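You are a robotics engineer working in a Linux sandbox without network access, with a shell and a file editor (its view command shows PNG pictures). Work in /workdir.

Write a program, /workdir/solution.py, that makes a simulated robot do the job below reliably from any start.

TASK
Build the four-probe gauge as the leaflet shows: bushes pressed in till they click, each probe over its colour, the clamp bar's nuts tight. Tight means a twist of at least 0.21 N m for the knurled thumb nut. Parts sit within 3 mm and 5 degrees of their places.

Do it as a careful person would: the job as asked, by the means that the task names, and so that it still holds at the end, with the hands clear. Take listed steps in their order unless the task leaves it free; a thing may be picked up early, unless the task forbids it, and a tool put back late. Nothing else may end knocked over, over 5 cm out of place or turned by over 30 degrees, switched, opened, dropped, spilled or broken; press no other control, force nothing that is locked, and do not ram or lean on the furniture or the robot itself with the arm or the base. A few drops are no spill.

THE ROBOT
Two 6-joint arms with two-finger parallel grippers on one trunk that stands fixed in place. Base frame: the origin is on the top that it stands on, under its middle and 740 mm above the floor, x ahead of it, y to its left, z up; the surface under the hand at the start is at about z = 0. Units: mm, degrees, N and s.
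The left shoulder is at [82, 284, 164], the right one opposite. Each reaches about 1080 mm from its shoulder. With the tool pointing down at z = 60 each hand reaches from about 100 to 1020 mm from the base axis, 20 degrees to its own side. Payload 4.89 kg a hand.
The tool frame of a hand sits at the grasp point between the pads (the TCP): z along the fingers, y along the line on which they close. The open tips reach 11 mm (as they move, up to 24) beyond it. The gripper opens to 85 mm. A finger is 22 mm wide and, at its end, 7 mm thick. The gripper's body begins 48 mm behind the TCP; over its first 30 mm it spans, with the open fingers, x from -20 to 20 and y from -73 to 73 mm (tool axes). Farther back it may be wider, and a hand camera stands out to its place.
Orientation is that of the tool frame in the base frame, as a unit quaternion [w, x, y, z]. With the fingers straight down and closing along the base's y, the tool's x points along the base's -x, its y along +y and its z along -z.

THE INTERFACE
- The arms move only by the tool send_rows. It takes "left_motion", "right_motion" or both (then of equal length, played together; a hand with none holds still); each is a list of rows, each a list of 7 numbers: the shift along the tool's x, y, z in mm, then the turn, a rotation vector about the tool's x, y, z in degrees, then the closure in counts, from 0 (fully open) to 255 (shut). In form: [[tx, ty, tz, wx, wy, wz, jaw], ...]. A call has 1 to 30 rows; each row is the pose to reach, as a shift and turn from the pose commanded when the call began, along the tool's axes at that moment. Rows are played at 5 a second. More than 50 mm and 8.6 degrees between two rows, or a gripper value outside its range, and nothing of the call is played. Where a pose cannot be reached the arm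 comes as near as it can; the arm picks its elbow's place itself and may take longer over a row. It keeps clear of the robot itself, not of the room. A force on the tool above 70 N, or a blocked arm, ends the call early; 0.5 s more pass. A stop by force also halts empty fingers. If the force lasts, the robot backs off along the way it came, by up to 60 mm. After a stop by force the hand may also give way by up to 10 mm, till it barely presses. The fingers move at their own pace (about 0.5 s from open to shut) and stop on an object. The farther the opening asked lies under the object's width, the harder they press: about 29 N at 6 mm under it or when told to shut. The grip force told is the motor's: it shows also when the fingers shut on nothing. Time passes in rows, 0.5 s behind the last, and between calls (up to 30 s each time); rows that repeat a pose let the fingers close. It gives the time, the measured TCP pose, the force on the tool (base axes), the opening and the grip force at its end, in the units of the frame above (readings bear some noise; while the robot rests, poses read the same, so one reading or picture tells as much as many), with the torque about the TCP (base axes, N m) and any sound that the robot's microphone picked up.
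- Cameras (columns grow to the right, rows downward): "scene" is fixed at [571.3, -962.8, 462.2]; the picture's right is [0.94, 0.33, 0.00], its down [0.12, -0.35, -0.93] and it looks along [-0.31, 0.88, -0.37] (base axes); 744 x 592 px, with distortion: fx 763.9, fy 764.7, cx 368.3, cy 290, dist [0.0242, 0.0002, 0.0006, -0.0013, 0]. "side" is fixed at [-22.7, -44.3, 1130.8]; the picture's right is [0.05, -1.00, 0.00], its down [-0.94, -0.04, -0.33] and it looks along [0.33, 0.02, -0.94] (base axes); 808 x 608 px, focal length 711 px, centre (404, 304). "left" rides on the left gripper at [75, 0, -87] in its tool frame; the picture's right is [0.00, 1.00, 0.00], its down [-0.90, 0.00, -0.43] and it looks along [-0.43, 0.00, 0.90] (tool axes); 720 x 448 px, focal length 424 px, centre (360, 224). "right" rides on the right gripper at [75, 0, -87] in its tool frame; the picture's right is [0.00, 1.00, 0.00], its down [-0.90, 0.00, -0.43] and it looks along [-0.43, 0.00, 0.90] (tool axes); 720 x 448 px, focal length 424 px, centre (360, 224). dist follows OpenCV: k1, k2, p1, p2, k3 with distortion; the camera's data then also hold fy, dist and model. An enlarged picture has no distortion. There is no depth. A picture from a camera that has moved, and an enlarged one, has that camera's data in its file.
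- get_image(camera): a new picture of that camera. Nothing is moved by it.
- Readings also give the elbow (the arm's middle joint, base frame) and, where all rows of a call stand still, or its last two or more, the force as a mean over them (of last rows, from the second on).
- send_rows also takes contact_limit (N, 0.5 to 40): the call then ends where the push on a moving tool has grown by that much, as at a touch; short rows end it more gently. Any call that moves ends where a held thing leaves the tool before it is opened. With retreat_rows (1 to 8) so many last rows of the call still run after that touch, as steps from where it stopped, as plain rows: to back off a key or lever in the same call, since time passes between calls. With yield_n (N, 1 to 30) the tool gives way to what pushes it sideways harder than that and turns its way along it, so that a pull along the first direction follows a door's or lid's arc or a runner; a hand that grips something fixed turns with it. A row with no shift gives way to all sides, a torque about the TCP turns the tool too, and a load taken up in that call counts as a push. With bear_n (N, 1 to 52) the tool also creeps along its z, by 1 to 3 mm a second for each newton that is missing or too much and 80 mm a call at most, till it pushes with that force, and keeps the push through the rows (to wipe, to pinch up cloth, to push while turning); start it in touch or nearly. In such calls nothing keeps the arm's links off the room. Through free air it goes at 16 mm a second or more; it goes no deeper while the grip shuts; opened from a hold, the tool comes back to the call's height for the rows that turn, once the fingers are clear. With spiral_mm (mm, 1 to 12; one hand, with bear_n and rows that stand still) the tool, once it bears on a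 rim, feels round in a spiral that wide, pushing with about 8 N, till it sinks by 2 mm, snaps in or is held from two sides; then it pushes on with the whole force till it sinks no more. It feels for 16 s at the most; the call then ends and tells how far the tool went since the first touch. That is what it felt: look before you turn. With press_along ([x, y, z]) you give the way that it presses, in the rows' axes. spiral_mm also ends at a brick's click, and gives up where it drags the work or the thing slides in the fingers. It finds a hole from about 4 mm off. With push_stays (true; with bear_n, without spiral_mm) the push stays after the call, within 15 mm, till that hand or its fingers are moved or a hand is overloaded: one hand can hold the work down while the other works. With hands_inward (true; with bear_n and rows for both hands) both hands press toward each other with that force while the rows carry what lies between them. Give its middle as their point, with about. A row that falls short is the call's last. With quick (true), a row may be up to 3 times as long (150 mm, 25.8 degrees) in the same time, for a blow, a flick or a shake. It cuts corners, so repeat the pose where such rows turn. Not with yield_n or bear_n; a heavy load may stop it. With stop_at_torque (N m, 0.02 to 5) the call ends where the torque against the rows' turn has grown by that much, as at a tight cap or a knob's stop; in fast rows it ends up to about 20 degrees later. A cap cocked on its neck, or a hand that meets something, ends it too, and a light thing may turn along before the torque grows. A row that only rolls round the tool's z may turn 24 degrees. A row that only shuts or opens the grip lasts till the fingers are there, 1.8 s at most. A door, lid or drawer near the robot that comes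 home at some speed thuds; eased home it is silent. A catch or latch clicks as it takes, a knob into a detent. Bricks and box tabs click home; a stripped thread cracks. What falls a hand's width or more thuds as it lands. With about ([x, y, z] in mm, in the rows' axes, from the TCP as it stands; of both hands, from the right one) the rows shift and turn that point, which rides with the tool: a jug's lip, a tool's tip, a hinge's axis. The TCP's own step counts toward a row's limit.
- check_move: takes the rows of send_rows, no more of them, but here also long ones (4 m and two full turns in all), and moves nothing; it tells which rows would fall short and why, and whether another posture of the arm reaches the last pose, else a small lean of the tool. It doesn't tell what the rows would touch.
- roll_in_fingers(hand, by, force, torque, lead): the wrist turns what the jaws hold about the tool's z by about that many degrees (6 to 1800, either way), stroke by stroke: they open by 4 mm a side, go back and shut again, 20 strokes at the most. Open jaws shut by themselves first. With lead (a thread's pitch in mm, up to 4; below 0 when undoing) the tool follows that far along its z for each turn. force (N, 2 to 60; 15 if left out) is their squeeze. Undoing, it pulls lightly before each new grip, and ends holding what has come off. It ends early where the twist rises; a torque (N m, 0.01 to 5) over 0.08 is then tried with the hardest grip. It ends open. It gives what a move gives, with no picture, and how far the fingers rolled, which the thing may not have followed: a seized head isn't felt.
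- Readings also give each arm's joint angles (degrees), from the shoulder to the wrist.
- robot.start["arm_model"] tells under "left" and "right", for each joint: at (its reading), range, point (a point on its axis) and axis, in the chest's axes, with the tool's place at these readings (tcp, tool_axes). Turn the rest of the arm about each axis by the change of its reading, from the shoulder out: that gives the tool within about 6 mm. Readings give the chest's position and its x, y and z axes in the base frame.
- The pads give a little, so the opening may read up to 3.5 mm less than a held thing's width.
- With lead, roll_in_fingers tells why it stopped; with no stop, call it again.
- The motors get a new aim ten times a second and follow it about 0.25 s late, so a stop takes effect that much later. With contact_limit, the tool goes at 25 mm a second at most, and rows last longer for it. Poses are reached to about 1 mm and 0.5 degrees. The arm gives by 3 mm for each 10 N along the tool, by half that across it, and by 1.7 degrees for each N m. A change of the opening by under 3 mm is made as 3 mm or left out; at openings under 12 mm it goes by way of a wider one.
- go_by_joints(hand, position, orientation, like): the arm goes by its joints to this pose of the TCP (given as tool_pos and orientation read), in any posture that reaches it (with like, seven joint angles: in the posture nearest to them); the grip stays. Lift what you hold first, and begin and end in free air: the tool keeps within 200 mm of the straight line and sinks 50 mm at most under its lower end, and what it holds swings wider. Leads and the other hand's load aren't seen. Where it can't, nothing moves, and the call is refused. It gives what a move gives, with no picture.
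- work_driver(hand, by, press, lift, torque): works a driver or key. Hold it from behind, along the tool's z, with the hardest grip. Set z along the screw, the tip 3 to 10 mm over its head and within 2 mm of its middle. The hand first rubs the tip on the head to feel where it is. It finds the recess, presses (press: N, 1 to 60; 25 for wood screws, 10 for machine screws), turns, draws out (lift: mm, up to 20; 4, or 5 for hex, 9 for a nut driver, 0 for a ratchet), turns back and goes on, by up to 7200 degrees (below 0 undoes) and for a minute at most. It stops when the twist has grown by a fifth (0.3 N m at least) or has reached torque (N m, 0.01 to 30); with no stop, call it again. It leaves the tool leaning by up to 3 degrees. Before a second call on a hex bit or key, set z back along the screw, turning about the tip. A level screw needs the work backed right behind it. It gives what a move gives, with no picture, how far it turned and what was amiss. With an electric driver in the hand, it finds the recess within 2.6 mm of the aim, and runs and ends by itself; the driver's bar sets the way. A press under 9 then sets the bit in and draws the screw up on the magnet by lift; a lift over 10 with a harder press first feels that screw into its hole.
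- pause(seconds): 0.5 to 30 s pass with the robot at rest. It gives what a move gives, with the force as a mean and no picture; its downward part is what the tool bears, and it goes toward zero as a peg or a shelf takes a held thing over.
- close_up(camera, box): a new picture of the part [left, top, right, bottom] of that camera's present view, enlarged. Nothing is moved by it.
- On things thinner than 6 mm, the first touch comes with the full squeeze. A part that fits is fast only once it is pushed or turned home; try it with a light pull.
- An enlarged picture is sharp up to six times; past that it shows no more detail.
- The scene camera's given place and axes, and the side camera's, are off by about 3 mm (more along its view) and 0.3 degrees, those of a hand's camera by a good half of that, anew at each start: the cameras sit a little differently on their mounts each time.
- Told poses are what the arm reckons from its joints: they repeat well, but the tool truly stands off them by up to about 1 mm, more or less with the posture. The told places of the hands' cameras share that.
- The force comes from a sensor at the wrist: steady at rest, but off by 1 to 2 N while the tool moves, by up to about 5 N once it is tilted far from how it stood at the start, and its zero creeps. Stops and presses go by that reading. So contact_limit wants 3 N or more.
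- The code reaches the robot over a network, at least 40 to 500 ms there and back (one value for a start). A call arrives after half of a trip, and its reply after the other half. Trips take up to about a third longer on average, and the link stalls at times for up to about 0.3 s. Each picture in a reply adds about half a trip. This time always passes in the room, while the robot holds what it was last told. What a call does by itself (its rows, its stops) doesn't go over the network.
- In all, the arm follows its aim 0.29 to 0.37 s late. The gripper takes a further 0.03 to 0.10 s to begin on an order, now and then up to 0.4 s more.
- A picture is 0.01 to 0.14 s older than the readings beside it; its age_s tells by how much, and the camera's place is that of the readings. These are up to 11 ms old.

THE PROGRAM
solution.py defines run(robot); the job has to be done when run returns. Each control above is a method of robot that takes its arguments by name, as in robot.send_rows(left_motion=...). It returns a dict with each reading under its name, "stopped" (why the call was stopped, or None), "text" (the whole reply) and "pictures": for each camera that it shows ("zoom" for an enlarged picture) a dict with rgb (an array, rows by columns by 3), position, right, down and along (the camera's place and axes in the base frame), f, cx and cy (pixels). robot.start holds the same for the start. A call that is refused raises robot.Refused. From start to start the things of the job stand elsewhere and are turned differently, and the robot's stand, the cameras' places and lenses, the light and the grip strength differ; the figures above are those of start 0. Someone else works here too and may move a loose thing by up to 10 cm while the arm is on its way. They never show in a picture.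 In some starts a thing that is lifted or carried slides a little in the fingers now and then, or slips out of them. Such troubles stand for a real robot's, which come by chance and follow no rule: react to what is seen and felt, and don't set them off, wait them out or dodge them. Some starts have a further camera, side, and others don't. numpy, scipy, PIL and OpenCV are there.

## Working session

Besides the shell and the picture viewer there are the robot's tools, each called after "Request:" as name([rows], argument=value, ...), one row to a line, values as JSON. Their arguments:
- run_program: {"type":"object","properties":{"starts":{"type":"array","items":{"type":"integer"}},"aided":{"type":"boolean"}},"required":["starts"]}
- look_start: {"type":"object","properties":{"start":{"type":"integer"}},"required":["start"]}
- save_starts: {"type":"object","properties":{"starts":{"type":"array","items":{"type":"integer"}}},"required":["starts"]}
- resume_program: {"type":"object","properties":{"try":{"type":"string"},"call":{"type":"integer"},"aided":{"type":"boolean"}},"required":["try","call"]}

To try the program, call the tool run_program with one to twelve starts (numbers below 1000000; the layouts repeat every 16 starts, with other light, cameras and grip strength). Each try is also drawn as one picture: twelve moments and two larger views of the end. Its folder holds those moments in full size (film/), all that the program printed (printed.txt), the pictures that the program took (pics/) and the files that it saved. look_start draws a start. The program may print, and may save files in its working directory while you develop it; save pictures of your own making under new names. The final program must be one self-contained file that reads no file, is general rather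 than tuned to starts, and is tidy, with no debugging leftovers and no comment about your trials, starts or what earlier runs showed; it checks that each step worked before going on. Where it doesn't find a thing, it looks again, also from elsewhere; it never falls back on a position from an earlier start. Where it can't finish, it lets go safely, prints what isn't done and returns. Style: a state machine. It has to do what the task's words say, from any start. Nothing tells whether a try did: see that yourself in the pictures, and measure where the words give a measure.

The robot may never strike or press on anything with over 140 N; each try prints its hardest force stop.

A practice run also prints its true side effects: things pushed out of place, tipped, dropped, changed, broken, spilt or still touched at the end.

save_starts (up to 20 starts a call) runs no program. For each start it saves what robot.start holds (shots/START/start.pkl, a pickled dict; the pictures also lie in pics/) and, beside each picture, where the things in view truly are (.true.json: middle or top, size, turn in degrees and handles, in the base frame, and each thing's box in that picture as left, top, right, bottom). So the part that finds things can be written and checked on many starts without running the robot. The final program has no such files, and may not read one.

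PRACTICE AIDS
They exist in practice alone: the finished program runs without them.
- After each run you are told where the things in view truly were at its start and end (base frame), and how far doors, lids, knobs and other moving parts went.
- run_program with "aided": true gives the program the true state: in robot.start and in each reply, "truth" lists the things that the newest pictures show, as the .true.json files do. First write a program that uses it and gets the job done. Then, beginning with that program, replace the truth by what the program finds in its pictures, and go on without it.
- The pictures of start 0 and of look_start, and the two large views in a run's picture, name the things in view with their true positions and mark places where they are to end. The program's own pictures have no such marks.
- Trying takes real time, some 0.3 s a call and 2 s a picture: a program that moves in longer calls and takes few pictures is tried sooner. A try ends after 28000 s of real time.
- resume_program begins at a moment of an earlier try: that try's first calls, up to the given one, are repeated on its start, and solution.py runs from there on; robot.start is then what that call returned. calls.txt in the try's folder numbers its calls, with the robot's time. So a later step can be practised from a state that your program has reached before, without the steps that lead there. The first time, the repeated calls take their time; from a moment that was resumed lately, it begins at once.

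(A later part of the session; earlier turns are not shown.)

```bash
cd /workdir && cat src/a_geometry.py src/b_arm.py src/c_models.py
```

```text
"""Builds the four-probe gauge: four bushes, four probes, the clamp bar and its two nuts.

Everything is found in the pictures of the hand cameras by fitting models of the things to them.
Grasps and paths are checked against those models. The job itself is the state machine `Job`.
Lengths are in mm, angles in degrees, forces in N; a pose is a 4 x 4 matrix in the base frame.
"""
import enum
import functools
import itertools
from types import SimpleNamespace

import cv2
import numpy as np
from scipy.spatial.transform import Rotation

X, Y, Z = np.eye(3)


class Trouble(Exception):
    """A step did not work out; the state machine decides how to go on."""


# --------------------------------------------------------------------------------------------
# Poses and solids
# --------------------------------------------------------------------------------------------

def unit(v):
    v = np.asarray(v, float)
    return v / np.maximum(np.linalg.norm(v, axis=-1, keepdims=True), 1e-9)


def angle_between(a, b):
    return np.degrees(np.arccos(np.clip(np.sum(unit(a) * unit(b), -1), -1, 1)))


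def heading(azimuth, tilt=90.0):
    """The unit vector that leans from the vertical by tilt, toward the azimuth."""
    a, t = np.radians(azimuth), np.radians(tilt)
    return np.array([np.sin(t) * np.cos(a), np.sin(t) * np.sin(a), np.cos(t)])


def shift(x, y, z):
    pose = np.eye(4)
    pose[:3, 3] = x, y, z
    return pose


def turn(axis, degrees=1.0):
    pose = np.eye(4)
    pose[:3, :3] = Rotation.from_rotvec(np.asarray(axis, float) * degrees, degrees=True).as_matrix()
    return pose


def standing(x, y, yaw, z=0.0):
    return shift(x, y, z) @ turn(Z, yaw)


def pointing(origin, axis, side=None):
    """The pose at origin whose z lies along axis and whose y lies as near to side as it can."""
    z = unit(axis)
    if side is None:
        side = Y if abs(z[1]) < 0.9 else X
    x = unit(np.cross(side, z))
    pose = shift(*origin)
    pose[:3, :3] = np.column_stack([x, np.cross(z, x), z])
    return pose


def inverse(pose):
    return np.linalg.inv(pose)


def carry(pose, points):
    """Points given in the frame of a pose (or of each of many), in the frame outside it."""
    points = np.asarray(points, float)
    if points.ndim == 1:
        return pose[..., :3, :3] @ points + pose[..., :3, 3]
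    return points @ np.swapaxes(pose[..., :3, :3], -1, -2) + pose[..., None, :3, 3]


def step_between(a, b):
    """Shift and rotation vector that lead from pose a to pose b, along the axes of a."""
    step = inverse(a) @ b
    return step[:3, 3], Rotation.from_matrix(step[:3, :3]).as_rotvec(degrees=True)


def gap_between(a, b):
    """How far two poses are apart, in mm and in degrees."""
    return tuple(np.linalg.norm(step) for step in step_between(a, b))


def pose_between(a, b, share):
    along, about = step_between(a, b)
    return a @ shift(*along * share) @ turn(about, share)


def line_between(a, b, mm, degrees=4.0):
    """Evenly spaced poses after a, up to b."""
    count = int(np.ceil(max(*np.divide(gap_between(a, b), (mm, degrees)), 1)))
    return np.array([pose_between(a, b, k / count) for k in range(1, count + 1)])


def lifted(poses, heights):
    """Poses moved straight up."""
    return poses + np.multiply.outer(heights, shift(0, 0, 1) - np.eye(4))


def circle(x, y, radius, z, count=32):
    a = np.linspace(0, 2 * np.pi, count + 1)
    return np.column_stack([x + radius * np.cos(a), y + radius * np.sin(a), z + 0 * a])


class Solid:
    """A box, or a cylinder round its z, given by the pose of its middle and its half sizes."""

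    def __init__(self, pose, half, is_round=False):
        self.pose, self.half, self.is_round = pose, np.asarray(half, float), is_round

    def moved(self, pose):
        return Solid(pose @ self.pose, self.half, self.is_round)

    def local(self, points):
        return (points - self.pose[:3, 3]) @ self.pose[:3, :3]

    def skin(self):
        """Points that span the solid."""
        x, y, z = (np.linspace(-half, half, int(half / 3.5) + 2) for half in self.half)
        if self.is_round:
            return carry(self.pose, np.vstack([circle(0, 0, self.half[0], level, 12)[1:] for level in z]))
        return carry(self.pose, list(itertools.product(x, y, z)))

    def distance(self, points):
        """Signed distance of points from the surface."""
        p = self.local(points)
        if self.is_round:
            parts = [np.hypot(p[..., 0], p[..., 1]) - self.half[0], np.abs(p[..., 2]) - self.half[2]]
        else:
            parts = [np.abs(p[..., k]) - self.half[k] for k in range(3)]
        outside = np.sqrt(sum(np.maximum(part, 0) ** 2 for part in parts))
        return outside + np.minimum(np.maximum.reduce(parts), 0)

    def entry(self, origin, points, grow=0.0):
        """Where rays from origin enter the solid, as a share of the way to points; else inf."""
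        o, half = self.local(origin), self.half + grow
        d = self.local(points) - o
        d = np.where(np.abs(d) < 1e-9, 1e-9, d)
        first, last = np.zeros(d.shape[:-1]), np.full(d.shape[:-1], np.inf)
        for k in (2,) if self.is_round else (0, 1, 2):
            a, b = (-half[k] - o[k]) / d[..., k], (half[k] - o[k]) / d[..., k]
            first, last = np.maximum(first, np.minimum(a, b)), np.minimum(last, np.maximum(a, b))
        if self.is_round:
            a = d[..., 0] ** 2 + d[..., 1] ** 2
            b = d[..., 0] * o[0] + d[..., 1] * o[1]
            root = np.sqrt(np.maximum(b * b - a * (o[0] ** 2 + o[1] ** 2 - half[0] ** 2), 0))
            first, last = np.maximum(first, (-b - root) / a), np.minimum(last, (-b + root) / a)
        return np.where(first < last, first, np.inf)


def block(x0, x1, y0, y1, z0, z1):
    return Solid(shift((x0 + x1) / 2, (y0 + y1) / 2, (z0 + z1) / 2),
                 (abs(x1 - x0) / 2, abs(y1 - y0) / 2, abs(z1 - z0) / 2))


def post(x, y, radius, z0, z1):
    return Solid(shift(x, y, (z0 + z1) / 2), (radius, radius, abs(z1 - z0) / 2), True)


def rod(a, b, radius):
    a, b = np.asarray(a, float), np.asarray(b, float)
    return Solid(pointing((a + b) / 2, b - a), (radius, radius, np.linalg.norm(b - a) / 2), True)


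def clearance(solids, points, radii=0.0, enough=40.0):
    """Least gap between the solids and spheres (the last axis but one), up to enough."""
    flat = points.reshape(-1, 3)
    middle = (flat.min(0) + flat.max(0)) / 2
    reach = np.linalg.norm(flat.max(0) - middle) + np.max(radii) + enough
    gap = np.full(points.shape[:-2], float(enough))
    for solid in solids:
        if solid.distance(middle) < reach:
            gap = np.minimum(gap, (solid.distance(points) - radii).min(-1))
    return gap


def hidden(solids, eye, points, grow=0.0):
    """Which of the points lie behind one of the solids, seen from the eye."""
    result = np.zeros(points.shape[:-1], bool)
    if result.size:
        ways = points.reshape(-1, 3) - eye
        middle = unit(unit(ways).mean(0))
        spread = np.radians(angle_between(ways, middle).max())
        for solid in solids:
            way, size = solid.pose[:3, 3] - eye, np.linalg.norm(solid.half) + 2 * abs(grow)
            far = np.linalg.norm(way)
            if far <= size or np.arccos(np.clip(way @ middle / far, -1, 1)) < spread + np.arcsin(size / far):
                result |= solid.entry(eye, points, grow) < 1
    return result


# --------------------------------------------------------------------------------------------
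# The robot's body
# --------------------------------------------------------------------------------------------

UPPER_ARM, FOREARM, WRIST_SIDE, WRIST_LINK, WRIST_TO_TCP = 425.0, 392.0, 134.0, 100.0, 242.0
FULL_OPENING = 85.0
PAD_HALF_WIDTH, PAD_LENGTH = 11.0, 37.5
FINGERS_DOWN = turn(Y, 180)

TABLE = block(-600, 1200, -1500, 1500, -200, 0)
TRUNK = [post(0, 0, 50, 0, 80), block(-60, 95, -30, 30, 70, 115), rod((-10, 0, 110), (-220, 0, 900), 35)]
WALL_AND_SHELF = [block(645, 900, -1500, 1500, 0, 1500), block(385, 900, -1500, 1500, 650, 1500),
                  block(0, 330, -1500, 1500, 0, 100).moved(shift(385, 0, 660) @ turn(Y, 28))]


def tip_reach(opening):
    """How far the finger tips stand out beyond the TCP."""
    return np.sqrt(57.15 ** 2 - (opening / 2 - 5.1) ** 2) - 32.95


def finger_points(opening):
    """Points on the skin of both fingers, in the tool frame."""
    profile = ((0, 7.5), (3, 8.7), (6, 10.6), (9, 13), (15, 13), (22, 13), (29, 13), (36, 14))
    return np.array([(x, side * (opening / 2 + out), tip_reach(opening) - height)
                     for side in (-1, 1) for height, thickness in profile for out in (0, thickness)
                     for x in np.linspace(-PAD_HALF_WIDTH, PAD_HALF_WIDTH, 5)])


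def hand_spheres(opening):
    """Middles and radii of spheres that cover the hand behind its fingers, in the tool frame."""
    g, top = opening / 2, tip_reach(opening) - PAD_LENGTH
    links = [(g + 6, top - 14, 15), (g + 18, top - 15, 15), (g / 2 + 34, top / 2 - 42, 20),
             (g / 2 + 12, top / 2 - 42, 20), (52, -72, 22), (20, -72, 24)]
    balls = [(0, side * y, z, r) for side in (-1, 1) for y, z, r in links]
    balls += [(0, 0, z, 41) for z in (-110, -135, -160, -185)]
    balls += [(84, 0, -97, 24), (58, 0, -112, 16), (-44, 0, -108, 20), (-44, 0, -90, 20)]
    balls = np.array(balls, float)
    return balls[:, :3], balls[:, 3]


def hand_cover(opening, load=None):
    """Spheres and points for the whole hand, with the fingers open or shut, and for what it holds."""
    middles, radii = hand_spheres(opening)
    points = np.vstack([finger_points(opening), finger_points(10)] + ([load.skin] if load else []))
    return np.vstack([middles, points]), np.r_[radii, np.zeros(len(points))]


def hand_blinds(opening):
    """Solids for the parts of the hand that stand in its own camera's view."""
    g, tip = opening / 2, tip_reach(opening)
    blinds = [block(-38, 38, -45, 45, -200, -72)]
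    for s in (-1, 1):
        blinds += [block(-11, 11, s * g, s * (g + 7.5), tip - 39, tip),
                   block(-8, 8, s * (g + 6), s * (g + 14), tip - 39, tip - 2),
                   block(-20, 20, s * (g - 6), s * (g + 34), -75, tip - 38)]
    return blinds


class Arm:
    """Kinematics and the known state of one arm."""

    # Each link runs between two joints of the skeleton and is covered by so many spheres.
    LINKS = ((0, 1, 66, 3), (1, 2, 62, 4), (3, 4, 54, 9), (5, 6, 60, 4), (7, 8, 44, 10),
             (9, 10, 42, 5), (11, 12, 42, 4), (13, 14, 42, 4))
    RADII = np.concatenate([[radius] * count for _, _, radius, count in LINKS]).astype(float)
    ROOT, FORE, WRIST = slice(0, 16), slice(20, 28), slice(30, None)

    def __init__(self, name, start):
        model = start["arm_model"][name]
        self.name, self.side = name, 1.0 if name == "left" else -1.0
        self.shoulder = np.add(model["point"][0], start["chest position"])
        self.limits = np.array(model["range"], float)[[0, 1, 3, 4, 5, 6]] + [6, -6]
        self.limits[1, 0], self.limits[4] = -50, (22, 158)
        self.read(start)
        self.commanded, self.jaw, self.load = self.pose, FULL_OPENING, None
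        picture = start["pictures"][name]
        camera = shift(*picture["position"])
        camera[:3, :3] = Rotation.from_matrix(
            np.column_stack([picture[key] for key in ("right", "down", "along")])).as_matrix()
        self.mount = inverse(self.pose) @ camera
        self.focal, self.picture_size = picture["f"], np.array(picture["rgb"].shape[1::-1])
        self.white = None

    def read(self, reply):
        w, x, y, z = reply[self.name + "_orientation"]
        self.pose = shift(*reply[self.name + "_tool_pos"])
        self.pose[:3, :3] = Rotation.from_quat([x, y, z, w]).as_matrix()
        self.angles = np.array(reply[self.name + "_joint angles"], float)[[0, 1, 3, 4, 5, 6]]
        self.opening = reply[self.name + "_finger_gap"]
        self.squeeze = reply[self.name + "_finger_force"]
        self.force = np.array(reply[self.name + "_wrist_force"], float)

    def solve(self, poses):
        """Joint angles for tool poses; NaN where the arm cannot take the pose."""
        s, z = self.side, poses[..., :3, 2]
        wrist = poses[..., :3, 3] - WRIST_TO_TCP * z - self.shoulder
        with np.errstate(invalid="ignore"):
            swing = np.arctan2(wrist[..., 1], wrist[..., 0]) + s * np.arcsin(
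                WRIST_SIDE / np.hypot(wrist[..., 0], wrist[..., 1]))
            ahead = np.stack([np.cos(swing), np.sin(swing), 0 * swing], -1)
            across = np.cross(Z, ahead)
            link = unit(np.cross(z, across))
            end = wrist - WRIST_LINK * link
            out, up = np.sum(end * ahead, -1), end[..., 2]
            far = np.hypot(out, up)
            elbow = np.pi - np.arccos((UPPER_ARM ** 2 + FOREARM ** 2 - far ** 2) / (2 * UPPER_ARM * FOREARM))
            lift = np.arctan2(out, up) - np.arccos(
                (UPPER_ARM ** 2 + far ** 2 - FOREARM ** 2) / (2 * UPPER_ARM * far))
            bend = lift + elbow + np.arctan2(link[..., 2], np.sum(link * ahead, -1))
            twist = np.arccos(-s * np.sum(z * across, -1))
            roll = s * np.arctan2(-np.sum(poses[..., :3, 1] * link, -1), -np.sum(poses[..., :3, 0] * link, -1))
            angles = np.degrees(np.stack([-s * swing, lift, elbow, bend, twist, roll], -1))
            angles[..., 3] = (angles[..., 3] + 80) % 360 - 80
            within = np.all((angles > self.limits[:, 0]) & (angles < self.limits[:, 1]), -1)
        return np.where(within[..., None], angles, np.nan)

    def skeleton(self, angles):
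        """The tool's pose and the ends of the links for joint angles."""
        s, (swing, lift, elbow, bend, twist, roll) = self.side, np.moveaxis(np.radians(angles)[..., None], -2, 0)
        ahead = np.cos(swing) * X - s * np.sin(swing) * Y
        across = np.cross(Z, ahead)
        inward = -s * across
        knee = self.shoulder + UPPER_ARM * (np.sin(lift) * ahead + np.cos(lift) * Z)
        end = knee + FOREARM * (np.sin(lift + elbow) * ahead + np.cos(lift + elbow) * Z)
        link = np.cos(bend - lift - elbow) * ahead + np.sin(bend - lift - elbow) * Z
        wrist = end + WRIST_SIDE * inward + WRIST_LINK * link
        z = np.cos(twist) * inward + np.sin(twist) * np.cross(across, link)
        x = -np.cos(roll) * link + np.sin(s * roll) * np.cross(z, link)
        pose = np.zeros(x.shape[:-1] + (4, 4))
        pose[..., :3, :] = np.stack([x, np.cross(z, x), z, wrist + WRIST_TO_TCP * z], -1)
        pose[..., 3, 3] = 1
        root = self.shoulder + 0 * x
        joints = [root - 120 * Z, root + 10 * Z, root + 150 * inward, root + 138 * inward, knee + 138 * inward,
                  knee + 150 * inward, knee + 10 * inward, knee + 7 * inward, end + 7 * inward,
                  end - 15 * inward, end + WRIST_SIDE * inward, wrist - 122 * link, wrist,
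                  wrist - 20 * z, wrist + 80 * z]
        return pose, joints

    def spheres(self, angles):
        """The tool's pose and the middles of the spheres that cover the links."""
        pose, joints = self.skeleton(angles)
        middles = [joints[a] + share * (joints[b] - joints[a])
                   for a, b, _, count in self.LINKS for share in np.linspace(0, 1, count)]
        return pose, np.stack(middles, -2)

    def solids(self, angles):
        """The links and the hand at these joint angles."""
        pose, joints = self.skeleton(angles)
        solids = []
        for a, b, radius, _ in self.LINKS:
            beyond = 0.9 * radius * unit(joints[b] - joints[a])
            solids.append(rod(joints[a] - beyond, joints[b] + beyond, radius))
        hand = [block(-22, 22, -75, 75, -100, 24), block(-58, 104, -40, 40, -200, -78)]
        return solids + [solid.moved(pose) for solid in hand]

    def room(self, angles, solids):
        """Least gap between the links and the solids, or between the hand and the arm itself."""
        pose, middles = self.spheres(angles)
        gap = clearance(solids, middles[..., 8:, :], self.RADII[8:])
        hand, hand_radii = hand_spheres(FULL_OPENING / 2)
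        hand = carry(pose, hand)
        for near, near_radii, far in ((hand, hand_radii, self.ROOT), (hand, hand_radii, self.FORE),
                                      (middles[..., self.WRIST, :], self.RADII[self.WRIST], self.ROOT)):
            apart = np.linalg.norm(near[..., :, None, :] - middles[..., None, far, :], axis=-1)
            gap = np.minimum(gap, (apart - near_radii[:, None] - self.RADII[far]).min((-1, -2)))
        return gap


# --------------------------------------------------------------------------------------------
# Models of the things
# --------------------------------------------------------------------------------------------

BASE_TOP, BEAM_TOP, POST_TOP, BAR_TOP, STUD_TOP = 12.0, 72.0, 112.0, 120.0, 134.0
HOLES, STUDS = (-60.0, -20.0, 20.0, 60.0), (-102.0, 102.0)
BOARD_TOP, BUSH_TOP, THREAD_PITCH = 8.0, 81.0, 1.25
PROBE_LENGTHS = {"red": 62.0, "yellow": 80.0, "green": 68.0, "blue": 74.0}


def lathe(x, y, *rings):
    """Points on rings, each given as (radius, z), round an upright axis."""
    return np.vstack([circle(x, y, radius, z)[1:] for radius, z in rings])


def segment(a, b):
    return np.linspace(a, b, int(np.linalg.norm(np.subtract(b, a)) / 4) + 2)


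def sides(x0, x1, y0, y1, z, corner=4.0):
    """The four sides of a level rectangle, without its corners."""
    return ([segment((x0 + corner, y, z), (x1 - corner, y, z)) for y in (y0, y1)]
            + [segment((x, y0 + corner, z), (x, y1 - corner, z)) for x in (x0, x1)])


def slab(half_x, half_y, z0, z1, corner):
    """Points that span a level slab with rounded corners."""
    return np.vstack([lathe(sx * (half_x - corner), sy * (half_y - corner), (corner, z0), (corner, z1))
                      for sx in (-1, 1) for sy in (-1, 1)])


class Shape:
    """What a thing is made of and what shows of it, in its own frame.

    bodies are (colour, points): convex pieces whose outlines show. edges are lines that show.
    marks are (colour, z, rectangles with weights): a coarse top view by which to find the thing.
    """

    def __init__(self, name, solids, bodies=(), edges=(), marks=()):
        self.name, self.solids, self.bodies, self.edges, self.marks = name, solids, bodies, edges, marks

    def skin(self):
        return np.vstack([solid.skin() for solid in self.solids])


class Part(Shape):
    """A small turned part. Its z runs from the tip to the head, its origin is mid-head.

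    sections are (radius, z0, z1), the head first; a bore shows as a ring on an end face.
    """

    def __init__(self, name, colour, sections, bodies, bores=()):
        super().__init__(name, [post(0, 0, *section) for section in sections], bodies,
                         [circle(0, 0, radius, z) for radius, z in bores])
        self.kind, self.colour, self.sections = name.split()[-1], colour, sections
        self.tip, self.top = sections[-1][1], sections[0][2]


def probe_shape(colour):
    tip = 9 - PROBE_LENGTHS[colour]
    return Part(f"{colour} probe", colour, [(9, -9, 9), (4, tip, -9)],
                [(colour, lathe(0, 0, (8.2, -9), (9, -8.2), (9, 8), (8, 9))),
                 (None, lathe(0, 0, (1.5, tip), (4, tip + 6), (4, -9)))])


BUSH = Part("bush", "brass", [(11, -4.5, 4.5), (7, -20.5, -4.5)],
            [("brass", lathe(0, 0, (11, -4.5), (11, 3.9), (10.4, 4.5))),
             ("brass", lathe(0, 0, (6, -20.5), (7, -19.5), (7, -4.5)))])
NUT = Part("nut", "black", [(14, -5.5, 5.5), (9, -9.5, -5.5)],
           [("black", lathe(0, 0, (13.5, -5.5), (13.9, -5.1), (13.9, 5.1), (13.5, 5.5))),
            ("black", lathe(0, 0, (9, -9.5), (9, -5.5)))],
           bores=[(4.3, -9.5), (4.3, 5.5)])
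PROBES = {colour: probe_shape(colour) for colour in PROBE_LENGTHS}

BAR = Shape("clamp bar", [block(-116, 116, -13, 13, 0, 8), block(-25, 25, -11, 11, 8, 34)],
            [("red", slab(116, 13, 0, 8, 4))], [circle(x, 0, 4.6, 8) for x in STUDS],
            [("red", 28, [(-1, -128, 128, -25, 25), (2, -116, -30, -13, 13), (2, 30, 116, -13, 13)])])

FRAME = Shape(
    "frame",
    [block(-125, 125, -45, 45, 0, BASE_TOP), block(-117, 117, -22, 22, 50, BEAM_TOP)]
    + [block(x - 11, x + 11, -18, 18, BASE_TOP, 50) for x in (-100, 100)]
    + [post(x, 0, 8, BEAM_TOP, POST_TOP) for x in STUDS] + [post(x, 0, 4, POST_TOP, STUD_TOP) for x in STUDS],
    [("base", slab(125, 45, 0, BASE_TOP, 6))]
    + [(None, lathe(x, 0, (8, BEAM_TOP), (8, POST_TOP))) for x in STUDS]
    + [(None, lathe(x, 0, (4, POST_TOP), (4, STUD_TOP - 1), (3, STUD_TOP))) for x in STUDS],
    sides(-117, 117, -22, 22, BEAM_TOP) + sides(-117, 117, -22, 22, 50)
    + [circle(x, 0, 8.3, BEAM_TOP) for x in HOLES],
    [("base", BASE_TOP, [(-1, -140, 140, -60, 60), (1, -125, 125, -45, 45),
                         (2, -125, 125, -45, -20), (2, -125, 125, 20, 45)])])

BUSH_BOARD = Shape(
    "bush board",
    [block(-105, 105, -90, 90, 0, BOARD_TOP), block(-92, 92, 29, 61, BOARD_TOP, 34),
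     block(-92, 92, -56, -24, BOARD_TOP, 22)],
    [("board", slab(105, 90, 0, BOARD_TOP, 8))],
    sides(-92, 92, 29, 61, 34) + sides(-92, 92, -56, -24, 22)
    + [circle(x, 45, 4.8, 34, 12) for x in (-72, -24, 24, 72)]
    + [circle(x, -40, 7.5, 22, 16) for x in (-72, -24, 24, 72)],
    [("board", BOARD_TOP, [(-0.3, -120, 120, -105, 105), (0.6, -105, 105, -90, 90)]),
     ("dark", 34, [(-1, -102, 102, 14, 76), (3, -92, 92, 29, 61)]),
     ("dark", 22, [(-1, -102, 102, -71, -9), (3, -92, 92, -56, -24)])])

BAR_BOARD = Shape(
    "bar board",
    [block(-125, 125, -90, 90, 0, BOARD_TOP)] + [block(x - 6, x + 6, 15, 75, BOARD_TOP, 20) for x in (-70, 70)],
    [("board", slab(125, 90, 0, BOARD_TOP, 8))],
    sides(-76, -64, 15, 75, 20, 1) + sides(64, 76, 15, 75, 20, 1),
    [("board", BOARD_TOP, [(-1, -140, 140, -105, 105), (2, -125, 125, -90, 90)]),
     ("dark", 20, [(8, -76, -64, 15, 75), (8, 64, 76, 15, 75), (-2, -85, 85, -90, 0)])])

LEAFLET_FACE = shift(0, -96, 0) @ turn(X, 62)
LEAFLET = Shape(
    "leaflet",
    [block(-210, 210, 0, 300, -120, 2).moved(LEAFLET_FACE)], [],
    [carry(LEAFLET_FACE, edge) for edge in sides(-210, 210, 0, 300, 2)],
    [("line", 3, [(-1, -250, 250, -116, -92), (3, -210, 210, -100, -92)]),
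     ("line", 50, [(-0.15, -250, 250, -90, -40), (0.3, -210, 210, -90, -40)]),
     ("base", 42, [(-0.3, 40, 240, -105, -45), (1.0, 65, 200, -88, -62)])])


class Thing:
    """A shape at a pose."""

    def __init__(self, shape, pose):
        self.shape, self.pose = shape, pose

    @property
    def at(self):
        return self.pose[:3, 3]

    @property
    def axis(self):
        return self.pose[:3, 2]

    @property
    def solids(self):
        return [solid.moved(self.pose) for solid in self.shape.solids]

    @property
    def skin(self):
        return carry(self.pose, self.shape.skin)

    def moved(self, pose):
        return Thing(self.shape, pose @ self.pose)


def solids_of(things):
    return [solid for thing in things for solid in thing.solids]
```

```bash
cd /workdir && cat src/d_vision.py
```

```text
# --------------------------------------------------------------------------------------------
# Seeing
# --------------------------------------------------------------------------------------------

# Hue from and to, least and most saturation, once the table is taken for white.
COLOURS = {"brass": (22, 62, 0.26, 1), "yellow": (44.5, 60, 0.45, 1), "red": (-18, 14, 0.33, 1),
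           "green": (115, 151, 0.3, 1), "blue": (212, 236, 0.57, 1), "base": (205, 236, 0.29, 0.62),
           "board": (200, 240, 0.085, 0.27), "blue paint": (205, 240, 0.33, 1)}
WORK_AREA = np.array([(70.0, -600.0), (620.0, 485.0)])
BACK_OF_TABLE = np.array([(360.0, -600.0), (670.0, 500.0)])


def ramp(values, middle, width):
    return np.clip((values - middle) / width + 0.5, 0, 1)


def look_up(image, pixels):
    """The image's values between its pixels."""
    flat = pixels.reshape(-1, pixels.shape[-2], 2).astype(np.float32)
    values = cv2.remap(image, flat, None, cv2.INTER_LINEAR, borderMode=cv2.BORDER_REPLICATE)
    return values.reshape(pixels.shape[:-1] + image.shape[2:])


class View:
    """One picture of a hand's camera, with the parts of the robot that stood in its way.

    The camera is taken to ride on the tool, so the view improves as its seat there gets known.
    """

    def __init__(self, picture, arm, blinds, distance):
        self.rgb = cv2.GaussianBlur(np.asarray(picture["rgb"], np.float32), (0, 0), 0.7)
        self.focal, self.centre = picture["f"], np.array([picture["cx"], picture["cy"]]) - 0.5
        self.size, self.grain = np.array(self.rgb.shape[1::-1]), distance / self.focal
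        self.arm, self.tool, self.blinds, self.maps = arm, arm.pose, blinds, {}

    @property
    def camera(self):
        return self.tool @ self.arm.mount

    @property
    def eye(self):
        return self.camera[:3, 3]

    def project(self, points):
        """Pixels of points, and the size of a pixel at each."""
        camera = self.camera
        local = (points - camera[:3, 3]) @ camera[:3, :3]
        grain = np.maximum(local[..., 2], 1e-3) / self.focal
        return local[..., :2] / grain[..., None] + self.centre, grain

    def rays(self, pixels):
        """Ways from the eye through pixels, each 1 mm deep."""
        level = (pixels - self.centre) / self.focal
        return np.concatenate([level, np.ones_like(level[..., :1])], -1) @ self.camera[:3, :3].T

    def within(self, pixels, margin=2):
        return np.all((pixels > margin) & (pixels < self.size - 1 - margin), -1)

    def shows(self, points, solids=()):
        seen = self.within(self.project(points)[0])
        seen[seen] = ~hidden(self.blinds, self.eye, points[seen], 1.0)
        seen[seen] = ~hidden(solids, self.eye, points[seen], -0.6)
        return seen

    def darkness(self, value, width):
        """How much darker each pixel is than what lies round dark spots of up to that width."""
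        scale = min(1.0, 20 * self.grain / width)
        small = cv2.resize(value, None, fx=scale, fy=scale, interpolation=cv2.INTER_AREA)
        span = int(width * scale / self.grain) | 1
        around = cv2.morphologyEx(small, cv2.MORPH_CLOSE, np.ones((span, span), np.uint8))
        return 1 - value / (cv2.resize(around, value.shape[::-1]) + 0.005)

    def colour(self, name):
        """How much each pixel is of that colour, from 0 to 1."""
        if name not in self.maps:
            balanced = self.rgb / self.arm.white
            hue, saturation, value = cv2.split(cv2.cvtColor(balanced, cv2.COLOR_RGB2HSV))
            if name == "line":
                share = ramp(self.darkness(value, 7), 0.2, 0.3)
            elif name == "dark":
                share = ramp(self.darkness(value, 55), 0.27, 0.2)
            elif name == "black":
                red, _, blue = cv2.split(balanced)
                share = ramp(np.maximum(self.darkness(value, 42), self.darkness(blue, 42)), 0.22, 0.18)
                share *= (1 - ramp((blue - red) / (value + 0.01), 0.11, 0.08)) * (1 - ramp(saturation, 0.32, 0.12))
            else:
                low, high, least, most = COLOURS[name]
                off = np.abs((hue - (low + high) / 2 + 180) % 360 - 180)
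                share = (1 - ramp(off, (high - low) / 2, 4)) * ramp(saturation, least, min(0.16, least))
                share *= (1 - ramp(saturation, most, 0.06) * (most < 1)) * ramp(self.rgb.max(2), 20, 16)
            self.maps[name] = share.astype(np.float32)
        return self.maps[name]


def table_white(views):
    """The colour of the bare table, which fills most of the bright part of the views."""
    pixels = np.concatenate([view.rgb[::4, ::4].reshape(-1, 3) for view in views])
    brightness = pixels.mean(1)
    return np.median(pixels[brightness > np.percentile(brightness, 60)], 0).astype(np.float32)


def outline(view, points, spacing):
    """Spots along the outline of a convex piece, with the way that the outline runs there."""
    pixels, grain = view.project(points)
    if grain.min() * view.focal < 20:
        return np.zeros((0, 3)), np.zeros((0, 3))
    order = cv2.convexHull(pixels.astype(np.float32), clockwise=False, returnPoints=False)[:, 0]
    order = np.r_[order, order[0]]
    way = np.r_[0, np.cumsum(np.linalg.norm(np.diff(pixels[order], axis=0), axis=1))] * grain.mean()
    marks = np.arange(0, way[-1], spacing)
    corners = points[order]
    spots = np.column_stack([np.interp(marks, way, corners[:, k]) for k in range(3)])
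    return spots, unit(np.diff(corners, axis=0))[np.searchsorted(way, marks, "right") - 1]


def contours(view, thing, solids):
    """The visible spots of a thing's outlines and edges: (colour, spots, tangents) in its frame."""
    shape, pose, own, found = thing.shape, thing.pose, thing.solids, []
    is_part = isinstance(shape, Part)
    for index, (colour, points) in enumerate(shape.bodies):
        spots, tangents = outline(view, carry(pose, points), 1.2 if is_part else 4.0)
        if is_part:
            free = ~hidden([own[1 - index]], view.eye, spots + 90 * unit(spots - view.eye), -0.5)
        else:
            free = ~hidden(own, view.eye, spots, -0.6)
        found.append((colour, spots[free], tangents[free]))
    if shape.edges:
        edges = [carry(pose, edge) for edge in shape.edges]
        spots = np.vstack([(edge[1:] + edge[:-1]) / 2 for edge in edges])
        free = ~hidden(own, view.eye, spots, -0.6)
        found.append((None, spots[free], np.vstack([unit(np.diff(edge, axis=0)) for edge in edges])[free]))
    seen = view.shows(np.vstack([spots for _, spots, _ in found]), solids)
    seen = np.split(seen, np.cumsum([len(spots) for _, spots, _ in found]))
    return [(colour, carry(inverse(pose), spots[keep]), tangents[keep] @ pose[:3, :3])
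            for (colour, spots, tangents), keep in zip(found, seen) if keep.any()]


def match_edges(view, colour, spots, tangents, reach):
    """Looks for an edge across the contour at each spot.

    Gives how far off each lies, how clear it is (0 to 1), the direction in space in which that
    distance counts, and the size of a pixel there.
    """
    pixels, grain = view.project(spots)
    along = unit(view.project(spots + 0.1 * tangents)[0] - pixels)
    across = np.column_stack([along[:, 1], -along[:, 0]])
    stride = np.maximum(0.7, reach / grain / 7)
    steps = np.arange(-9, 10)
    line = pixels[:, None] + (stride[:, None] * steps)[..., None] * across[:, None]
    beside = (np.maximum(1.0, 0.4 / grain)[:, None] * along)[:, None]
    lines = np.stack([line - beside, line, line + beside])
    rgb = look_up(view.rgb, lines).mean(0)
    change = np.linalg.norm(rgb[:, 2:] - rgb[:, :-2], axis=-1)
    strength = change / (np.linalg.norm(rgb[:, 2:] + rgb[:, :-2], axis=-1) / 2 + 60) / 0.12
    if colour is not None:
        share = look_up(view.colour(colour), lines).mean(0)
        share = np.pad(share, ((0, 0), (1, 1)), "edge")
        fall = np.clip(share[:, :-4] - share[:, 4:], 0, 1)
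        change, strength = change * (fall + 0.06), strength * (fall + 0.15)
    best = 1 + np.argmax((change * np.exp(-(steps[1:-1] / 8.0) ** 2))[:, 1:-1], axis=1)
    rows = np.arange(len(best))
    before, peak, after = (change[rows, best + k] for k in (-1, 0, 1))
    between = np.clip(0.5 * (before - after) / np.minimum(before - 2 * peak + after, -1e-6), -0.5, 0.5)
    clear = np.minimum(strength[rows, best], 1) * (peak >= np.maximum(before, after))
    camera = view.camera[:3, :3]
    slant = np.sum(across * (pixels - view.centre), 1) / view.focal
    normals = np.column_stack([across, -slant]) @ camera.T
    return (best - 8 + between) * stride * grain, clear, normals, grain


def fit(thing, views, solids, doubt, reaches, play=0.4, mount_doubt=None):
    """Moves a thing till its contours lie on the edges in the views; gives how well they do.

    doubt tells how far it may be off along and about its own axes. Each view may be off by play.
    With mount_doubt the camera's seat on its hand is corrected as well.
    """
    views = list(views)
    doubt = np.r_[doubt, np.zeros(6) if mount_doubt is None else mount_doubt, [play] * 3 * len(views)]
    total, agreement = np.zeros(len(doubt)), 0.0
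    for reach in reaches:
        seen = [contours(view, thing, solids) for view in views]
        for _ in range(3):
            normal, wish, scores = np.eye(len(doubt)), -total.copy(), []
            for index, (view, groups) in enumerate(zip(views, seen)):
                own = slice(12 + 3 * index, 15 + 3 * index)
                pose, camera = shift(*total[own] * play) @ thing.pose, view.camera
                count = sum(len(spots) for _, spots, _ in groups)
                for colour, local, tangents in groups:
                    spots = carry(pose, local)
                    off, clear, normals, grain = match_edges(view, colour, spots, tangents @ pose[:3, :3].T, reach)
                    slopes = np.zeros((len(off), len(doubt)))
                    for first, frame, sign in ((0, pose, 1), (6, camera, -1)):
                        levers = np.radians(np.cross(spots - frame[:3, 3], normals))
                        slopes[:, first:first + 6] = sign * np.hstack([normals @ frame[:3, :3], levers @ frame[:3, :3]])
                    slopes[:, own] = normals
                    slopes *= doubt
                    noise = 0.12 + 0.4 * grain
                    weight = clear / (1 + (off / (reach / 4 + noise)) ** 2) ** 2 / noise ** 2 * min(0.3, 40 / count)
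                    normal += slopes.T @ (slopes * weight[:, None])
                    wish += slopes.T @ (off * weight)
                    scores.append(clear * (np.abs(off) < 0.35 + 0.8 * grain))
            step = np.linalg.solve(normal, wish)
            total += step
            step *= doubt
            thing.pose = thing.pose @ shift(*step[:3]) @ turn(step[3:6])
            if mount_doubt is not None:
                views[0].arm.mount = views[0].arm.mount @ shift(*step[6:9]) @ turn(step[9:12])
            scores = np.concatenate(scores + [np.zeros(8)])
            agreement = scores.mean()
    return agreement


ON_TABLE = (5, 5, 1, 0, 0, 3)
LOOSE = (5, 5, 5, 20, 20, 0)


def find_fixture(shape, views, solids):
    """Searches the table for a large thing; gives it, or None if nothing fits the views."""
    cell, area = 4.0, BACK_OF_TABLE if shape is LEAFLET else WORK_AREA
    xs, ys = (np.arange(low, high, cell) for low, high in area.T)
    span = int(max(np.abs(patch[1:]).max() for _, _, patches in shape.marks for patch in patches) * 1.3 / cell)
    layers = []
    for colour, z, patches in shape.marks:
        points = np.stack(np.meshgrid(xs, ys, [z]), -1)[:, :, 0].astype(float)
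        summed, count = np.zeros(points.shape[:2], np.float32), np.full(points.shape[:2], 0.2, np.float32)
        for view in views:
            seen = view.shows(points, solids)
            summed += seen * look_up(cv2.blur(view.colour(colour), (3, 3)), view.project(points)[0])
            count += seen
        stencil = np.zeros((2 * span + 1, 2 * span + 1), np.float32)
        marks = cell * np.arange(-span, span + 1)
        for weight, x0, x1, y0, y1 in patches:
            stencil += weight * np.outer(ramp(marks, y0, cell) - ramp(marks, y1, cell),
                                         ramp(marks, x0, cell) - ramp(marks, x1, cell))
        layers.append((summed / count, stencil))
    guesses = []
    for yaw in np.arange(0, 360, 2.0):
        spin = cv2.getRotationMatrix2D((span, span), -yaw, 1)
        score = sum(cv2.filter2D(layer, -1, cv2.warpAffine(stencil, spin, stencil.shape),
                                 borderType=cv2.BORDER_CONSTANT) for layer, stencil in layers)
        row, column = np.unravel_index(score.argmax(), score.shape)
        guesses.append((score.max(), xs[column], ys[row], yaw))
    tried, results = [], []
    for score, x, y, yaw in sorted(guesses, reverse=True):
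        pose = standing(x, y, yaw, 20.0 * (shape is BAR))
        if (len(tried) < 3 and score > 0.7 * max(guesses)[0]
                and all(np.any(np.greater(gap_between(pose, other), (25, 15))) for other in tried)):
            tried.append(pose)
            thing = Thing(shape, pose)
            results.append((fit(thing, views, solids, ON_TABLE, (6, 3, 1.5), 0.8), thing))
    agreement, thing = max(results, key=lambda result: result[0], default=(0.0, None))
    return thing if agreement > 0.35 else None


def read_patches(frame, views, solids):
    """The colour painted on the beam's side below each hole, or None if that is not clear."""
    readings = []
    for y in (-22.2, 22.2):
        spots = carry(frame.pose, [[(x + dx, y, z) for dx in (-6, 0, 6) for z in (58, 61, 64)] for x in HOLES])
        summed, count = {colour: 0.0 for colour in PROBES}, 3.0
        for view in views:
            seen = view.shows(spots, solids) & (unit(view.eye - spots) @ frame.pose[:3, 1] * np.sign(y) > 0.2)
            count = count + seen.sum(1)
            for colour in PROBES:
                share = view.colour("blue paint" if colour == "blue" else colour)
                summed[colour] = summed[colour] + (seen * look_up(share, view.project(spots)[0])).sum(1)
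        for order in itertools.permutations(PROBES):
            readings.append((min(summed[colour][k] / count[k] for k, colour in enumerate(order)), order))
    share, order = max(readings)
    return order if share > 0.3 else None


def spot_parts(shape, views, solids, area, most):
    """Places where the views agree on a spot of the part's colour and size, the best first."""
    size, responses, places = 2.0 * shape.sections[0][0], [], []
    for view in views:
        share, span = view.colour(shape.colour), size / view.grain
        inner, outer = (cv2.blur(share, (int(k * span) | 1,) * 2) for k in (0.75, 2.2))
        response = inner - (outer * 2.2 ** 2 - inner * 0.75 ** 2) / (2.2 ** 2 - 0.75 ** 2)
        responses.append(response)
        peaks = (response > 0.2) & (response >= cv2.dilate(response, np.ones((int(span / 2) | 1,) * 2, np.uint8)))
        pixels = np.unique(np.argwhere(peaks)[:, ::-1] // 2 * 2, axis=0).astype(float)
        rays = view.rays(pixels)[:, None]
        heights = np.arange(8.0, 150.0, 2.0)[:, None]
        places.append((view.eye + rays * (heights - view.eye[2]) / np.minimum(rays[..., 2:], -0.05)).reshape(-1, 3))
    places = np.vstack(places)
    places = places[np.all((places[:, :2] > area[0]) & (places[:, :2] < area[1]), 1)]
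    if len(places):
        reach = max(-shape.tip, shape.top) + 8
        gap = clearance(solids + [TABLE], places[:, None], enough=reach + 1)
        places = places[(gap > 3.5) & (gap < reach)]
    if not len(places):
        return []
    seen = np.array([view.shows(places, solids) for view in views])
    votes = seen * np.array([look_up(response, view.project(places[None])[0])[0]
                             for view, response in zip(views, responses)])
    found = []
    while len(found) < most:
        scores = votes.sum(0) / (seen.sum(0) + 1.0)
        if scores.max() < 0.15:
            break
        found.append(places[scores.argmax()])
        for k, view in enumerate(views):
            way = unit(found[-1] - view.eye)
            votes[k, np.linalg.norm(np.cross(places - found[-1], way), axis=1) < 0.8 * size] = 0
    return found


class Silhouettes:
    """Tells how well a part's coloured pieces would cover that colour round a place."""

    def __init__(self, shape, views, solids, place):
        self.pieces = [points[::2] for colour, points in shape.bodies if colour]
        self.area = np.pi * shape.sections[0][0] ** 2 * (1.15 if shape is NUT else 1.4)
        self.windows = []
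        steps = np.arange(-30.0, 30.0, 0.5)
        grid = np.stack(np.meshgrid(steps, steps), -1)
        for view in views:
            middle, grain = view.project(place)
            pixels = middle + grid / grain
            front = view.eye + view.rays(pixels) * (grain * view.focal - 4)
            gain = (2 * look_up(view.colour(shape.colour), pixels) - 0.9) * view.shows(front, solids)
            self.windows.append((view, middle, grain, gain))

    def score(self, pose):
        gained = 0.0
        for view, middle, grain, gain in self.windows:
            mask = np.zeros(gain.shape, np.uint8)
            for points in self.pieces:
                corners = ((view.project(carry(pose, points))[0] - middle) * grain + 30) * 2
                cv2.fillConvexPoly(mask, cv2.convexHull((corners * 8).astype(np.int32)), 1, shift=3)
            gained += gain[mask > 0].sum() / 4
        return gained / self.area / len(self.windows)


def shaft_score(thing, views, solids):
    """How much the pictures change across a probe's shaft rather than along it."""
    spots = carry(thing.pose, np.linspace((0, 0, -13), (0, 0, thing.shape.tip + 7), 12))
    scores = []
    for view in views:
        across = unit(np.cross(thing.axis, spots[0] - view.eye))
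        band = spots[:, None] + np.arange(-6.0, 6.1, 1.0)[:, None] * across
        seen = view.shows(spots, solids + thing.solids[:1])
        if seen.sum() > 4:
            value = np.log(look_up(view.rgb, view.project(band[seen])[0]).mean(-1) + 30)
            scores.append(np.sort(np.abs(np.diff(np.median(value, 0))))[:-2].sum())
    return np.tanh(np.mean(scores) / 0.7) if scores else 0.3


def resting_axes(shape, solids, place):
    """Directions other than upright in which a part could rest with its head at that place."""
    if shape.kind != "probe":
        tilts = (45, 76, 95, 135) if shape is BUSH else (20, 45, 90, 135)
        return [heading(azimuth, tilt) for tilt in tilts for azimuth in range(0, 360, 20)]
    axes = np.array([[heading(azimuth, tilt) for tilt in range(30, 130, 2)] for azimuth in range(0, 360, 4)])
    shafts = place + axes[:, :, None] * np.linspace(-16, shape.tip + 5, 6)[:, None]
    free = clearance(solids + [TABLE], shafts, 4.0, 5) > -1.5
    return [fan[ok.argmax()] for fan, ok in zip(axes, free) if ok.any()]


def settle(probe, solids):
    """Tilts a lying probe about its head till its shaft just rests on what is under it."""
    if abs(probe.axis[2]) < 0.8:
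        hinge = unit(np.cross(Z, probe.axis))
        poses = np.array([shift(*probe.at) @ turn(hinge, tilt) @ shift(*-probe.at) @ probe.pose
                          for tilt in np.arange(-9, 9.1, 0.5)])
        shafts = carry(poses, np.linspace((0, 0, -16), (0, 0, probe.shape.tip + 6), 12))
        below = clearance(solids + [TABLE], shafts - 4 * Z, enough=5) > 0
        if below.any() and not below[0]:
            probe.pose = poses[below.argmax()]


def misfit(thing, solids):
    """By how many mm a part would sink into other things or hang in the air."""
    gaps = [clearance(solids + [TABLE], solid.skin()) for solid in thing.solids]
    if thing.axis[2] > 0.98:
        return max(-gaps[0] - 2, min(gaps) - 3, -thing.skin[:, 2].min() - 2, 0)
    hanging = max(gaps) if thing.shape.kind == "probe" and thing.axis[2] > -0.98 else min(gaps)
    return max(-min(gaps) - 2, hanging - 3, 0)


def fit_part(shape, views, solids, place, former=None):
    """Finds how the part near that place stands or lies; gives how well it fits, and the part.

    If its former pose is given, only that is tried.
    """
    views = [view for view in views if view.shows(place[None], solids)[0]]
    views = sorted(views, key=lambda view: view.project(place)[1])[:4]
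    if not views:
        return 0.0, None
    silhouettes = Silhouettes(shape, views, solids, place)

    def likeness(thing):
        score = silhouettes.score(thing.pose)
        return 0.6 * score + 0.5 * shaft_score(thing, views, solids) if shape.kind == "probe" else score

    def guess(axis, middle=7.0 * (shape is BUSH)):
        return Thing(shape, pointing(place + middle * axis, axis))

    if former is None:
        guesses = [guess(Z, 0.0), guess(-Z)] + [guess(Z)] * (shape is BUSH)
        for thing in sorted(map(guess, resting_axes(shape, solids, place)), key=likeness, reverse=True):
            if len(guesses) < 7 and all(angle_between(thing.axis, other.axis) > 18 for other in guesses):
                guesses.append(thing)
    else:
        guesses = [Thing(shape, former)]
    results = []
    for thing in guesses:
        agreement = fit(thing, views, solids, LOOSE, (5, 2.5, 1.2), 0.5)
        if shape.kind == "probe":
            settle(thing, solids)
        score = (agreement + likeness(thing)) / 2 - 0.03 * misfit(thing, solids)
        results.append((score * (1.0 if len(views) > 1 else 0.6), thing))
    return max(results, key=lambda result: result[0])


def find_parts(wanted, views, solids, area=WORK_AREA, known=()):
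    """Searches an area, and the places of known parts, for the wanted parts; gives those found."""
    candidates = [fit_part(shape, views, solids, place) for shape in dict.fromkeys(wanted)
                  for place in spot_parts(shape, views, solids, area, wanted.count(shape) + 2)]
    candidates += [fit_part(part.shape, views, solids, part.at, part.pose) for part in known]
    found = []
    for score, thing in sorted(candidates, key=lambda candidate: -candidate[0]):
        if (score > 0.36 and sum(other.shape is thing.shape for other in found) < wanted.count(thing.shape)
                and clearance(solids + solids_of(found), thing.at[None]) > 2):
            found.append(thing)
    return found
```

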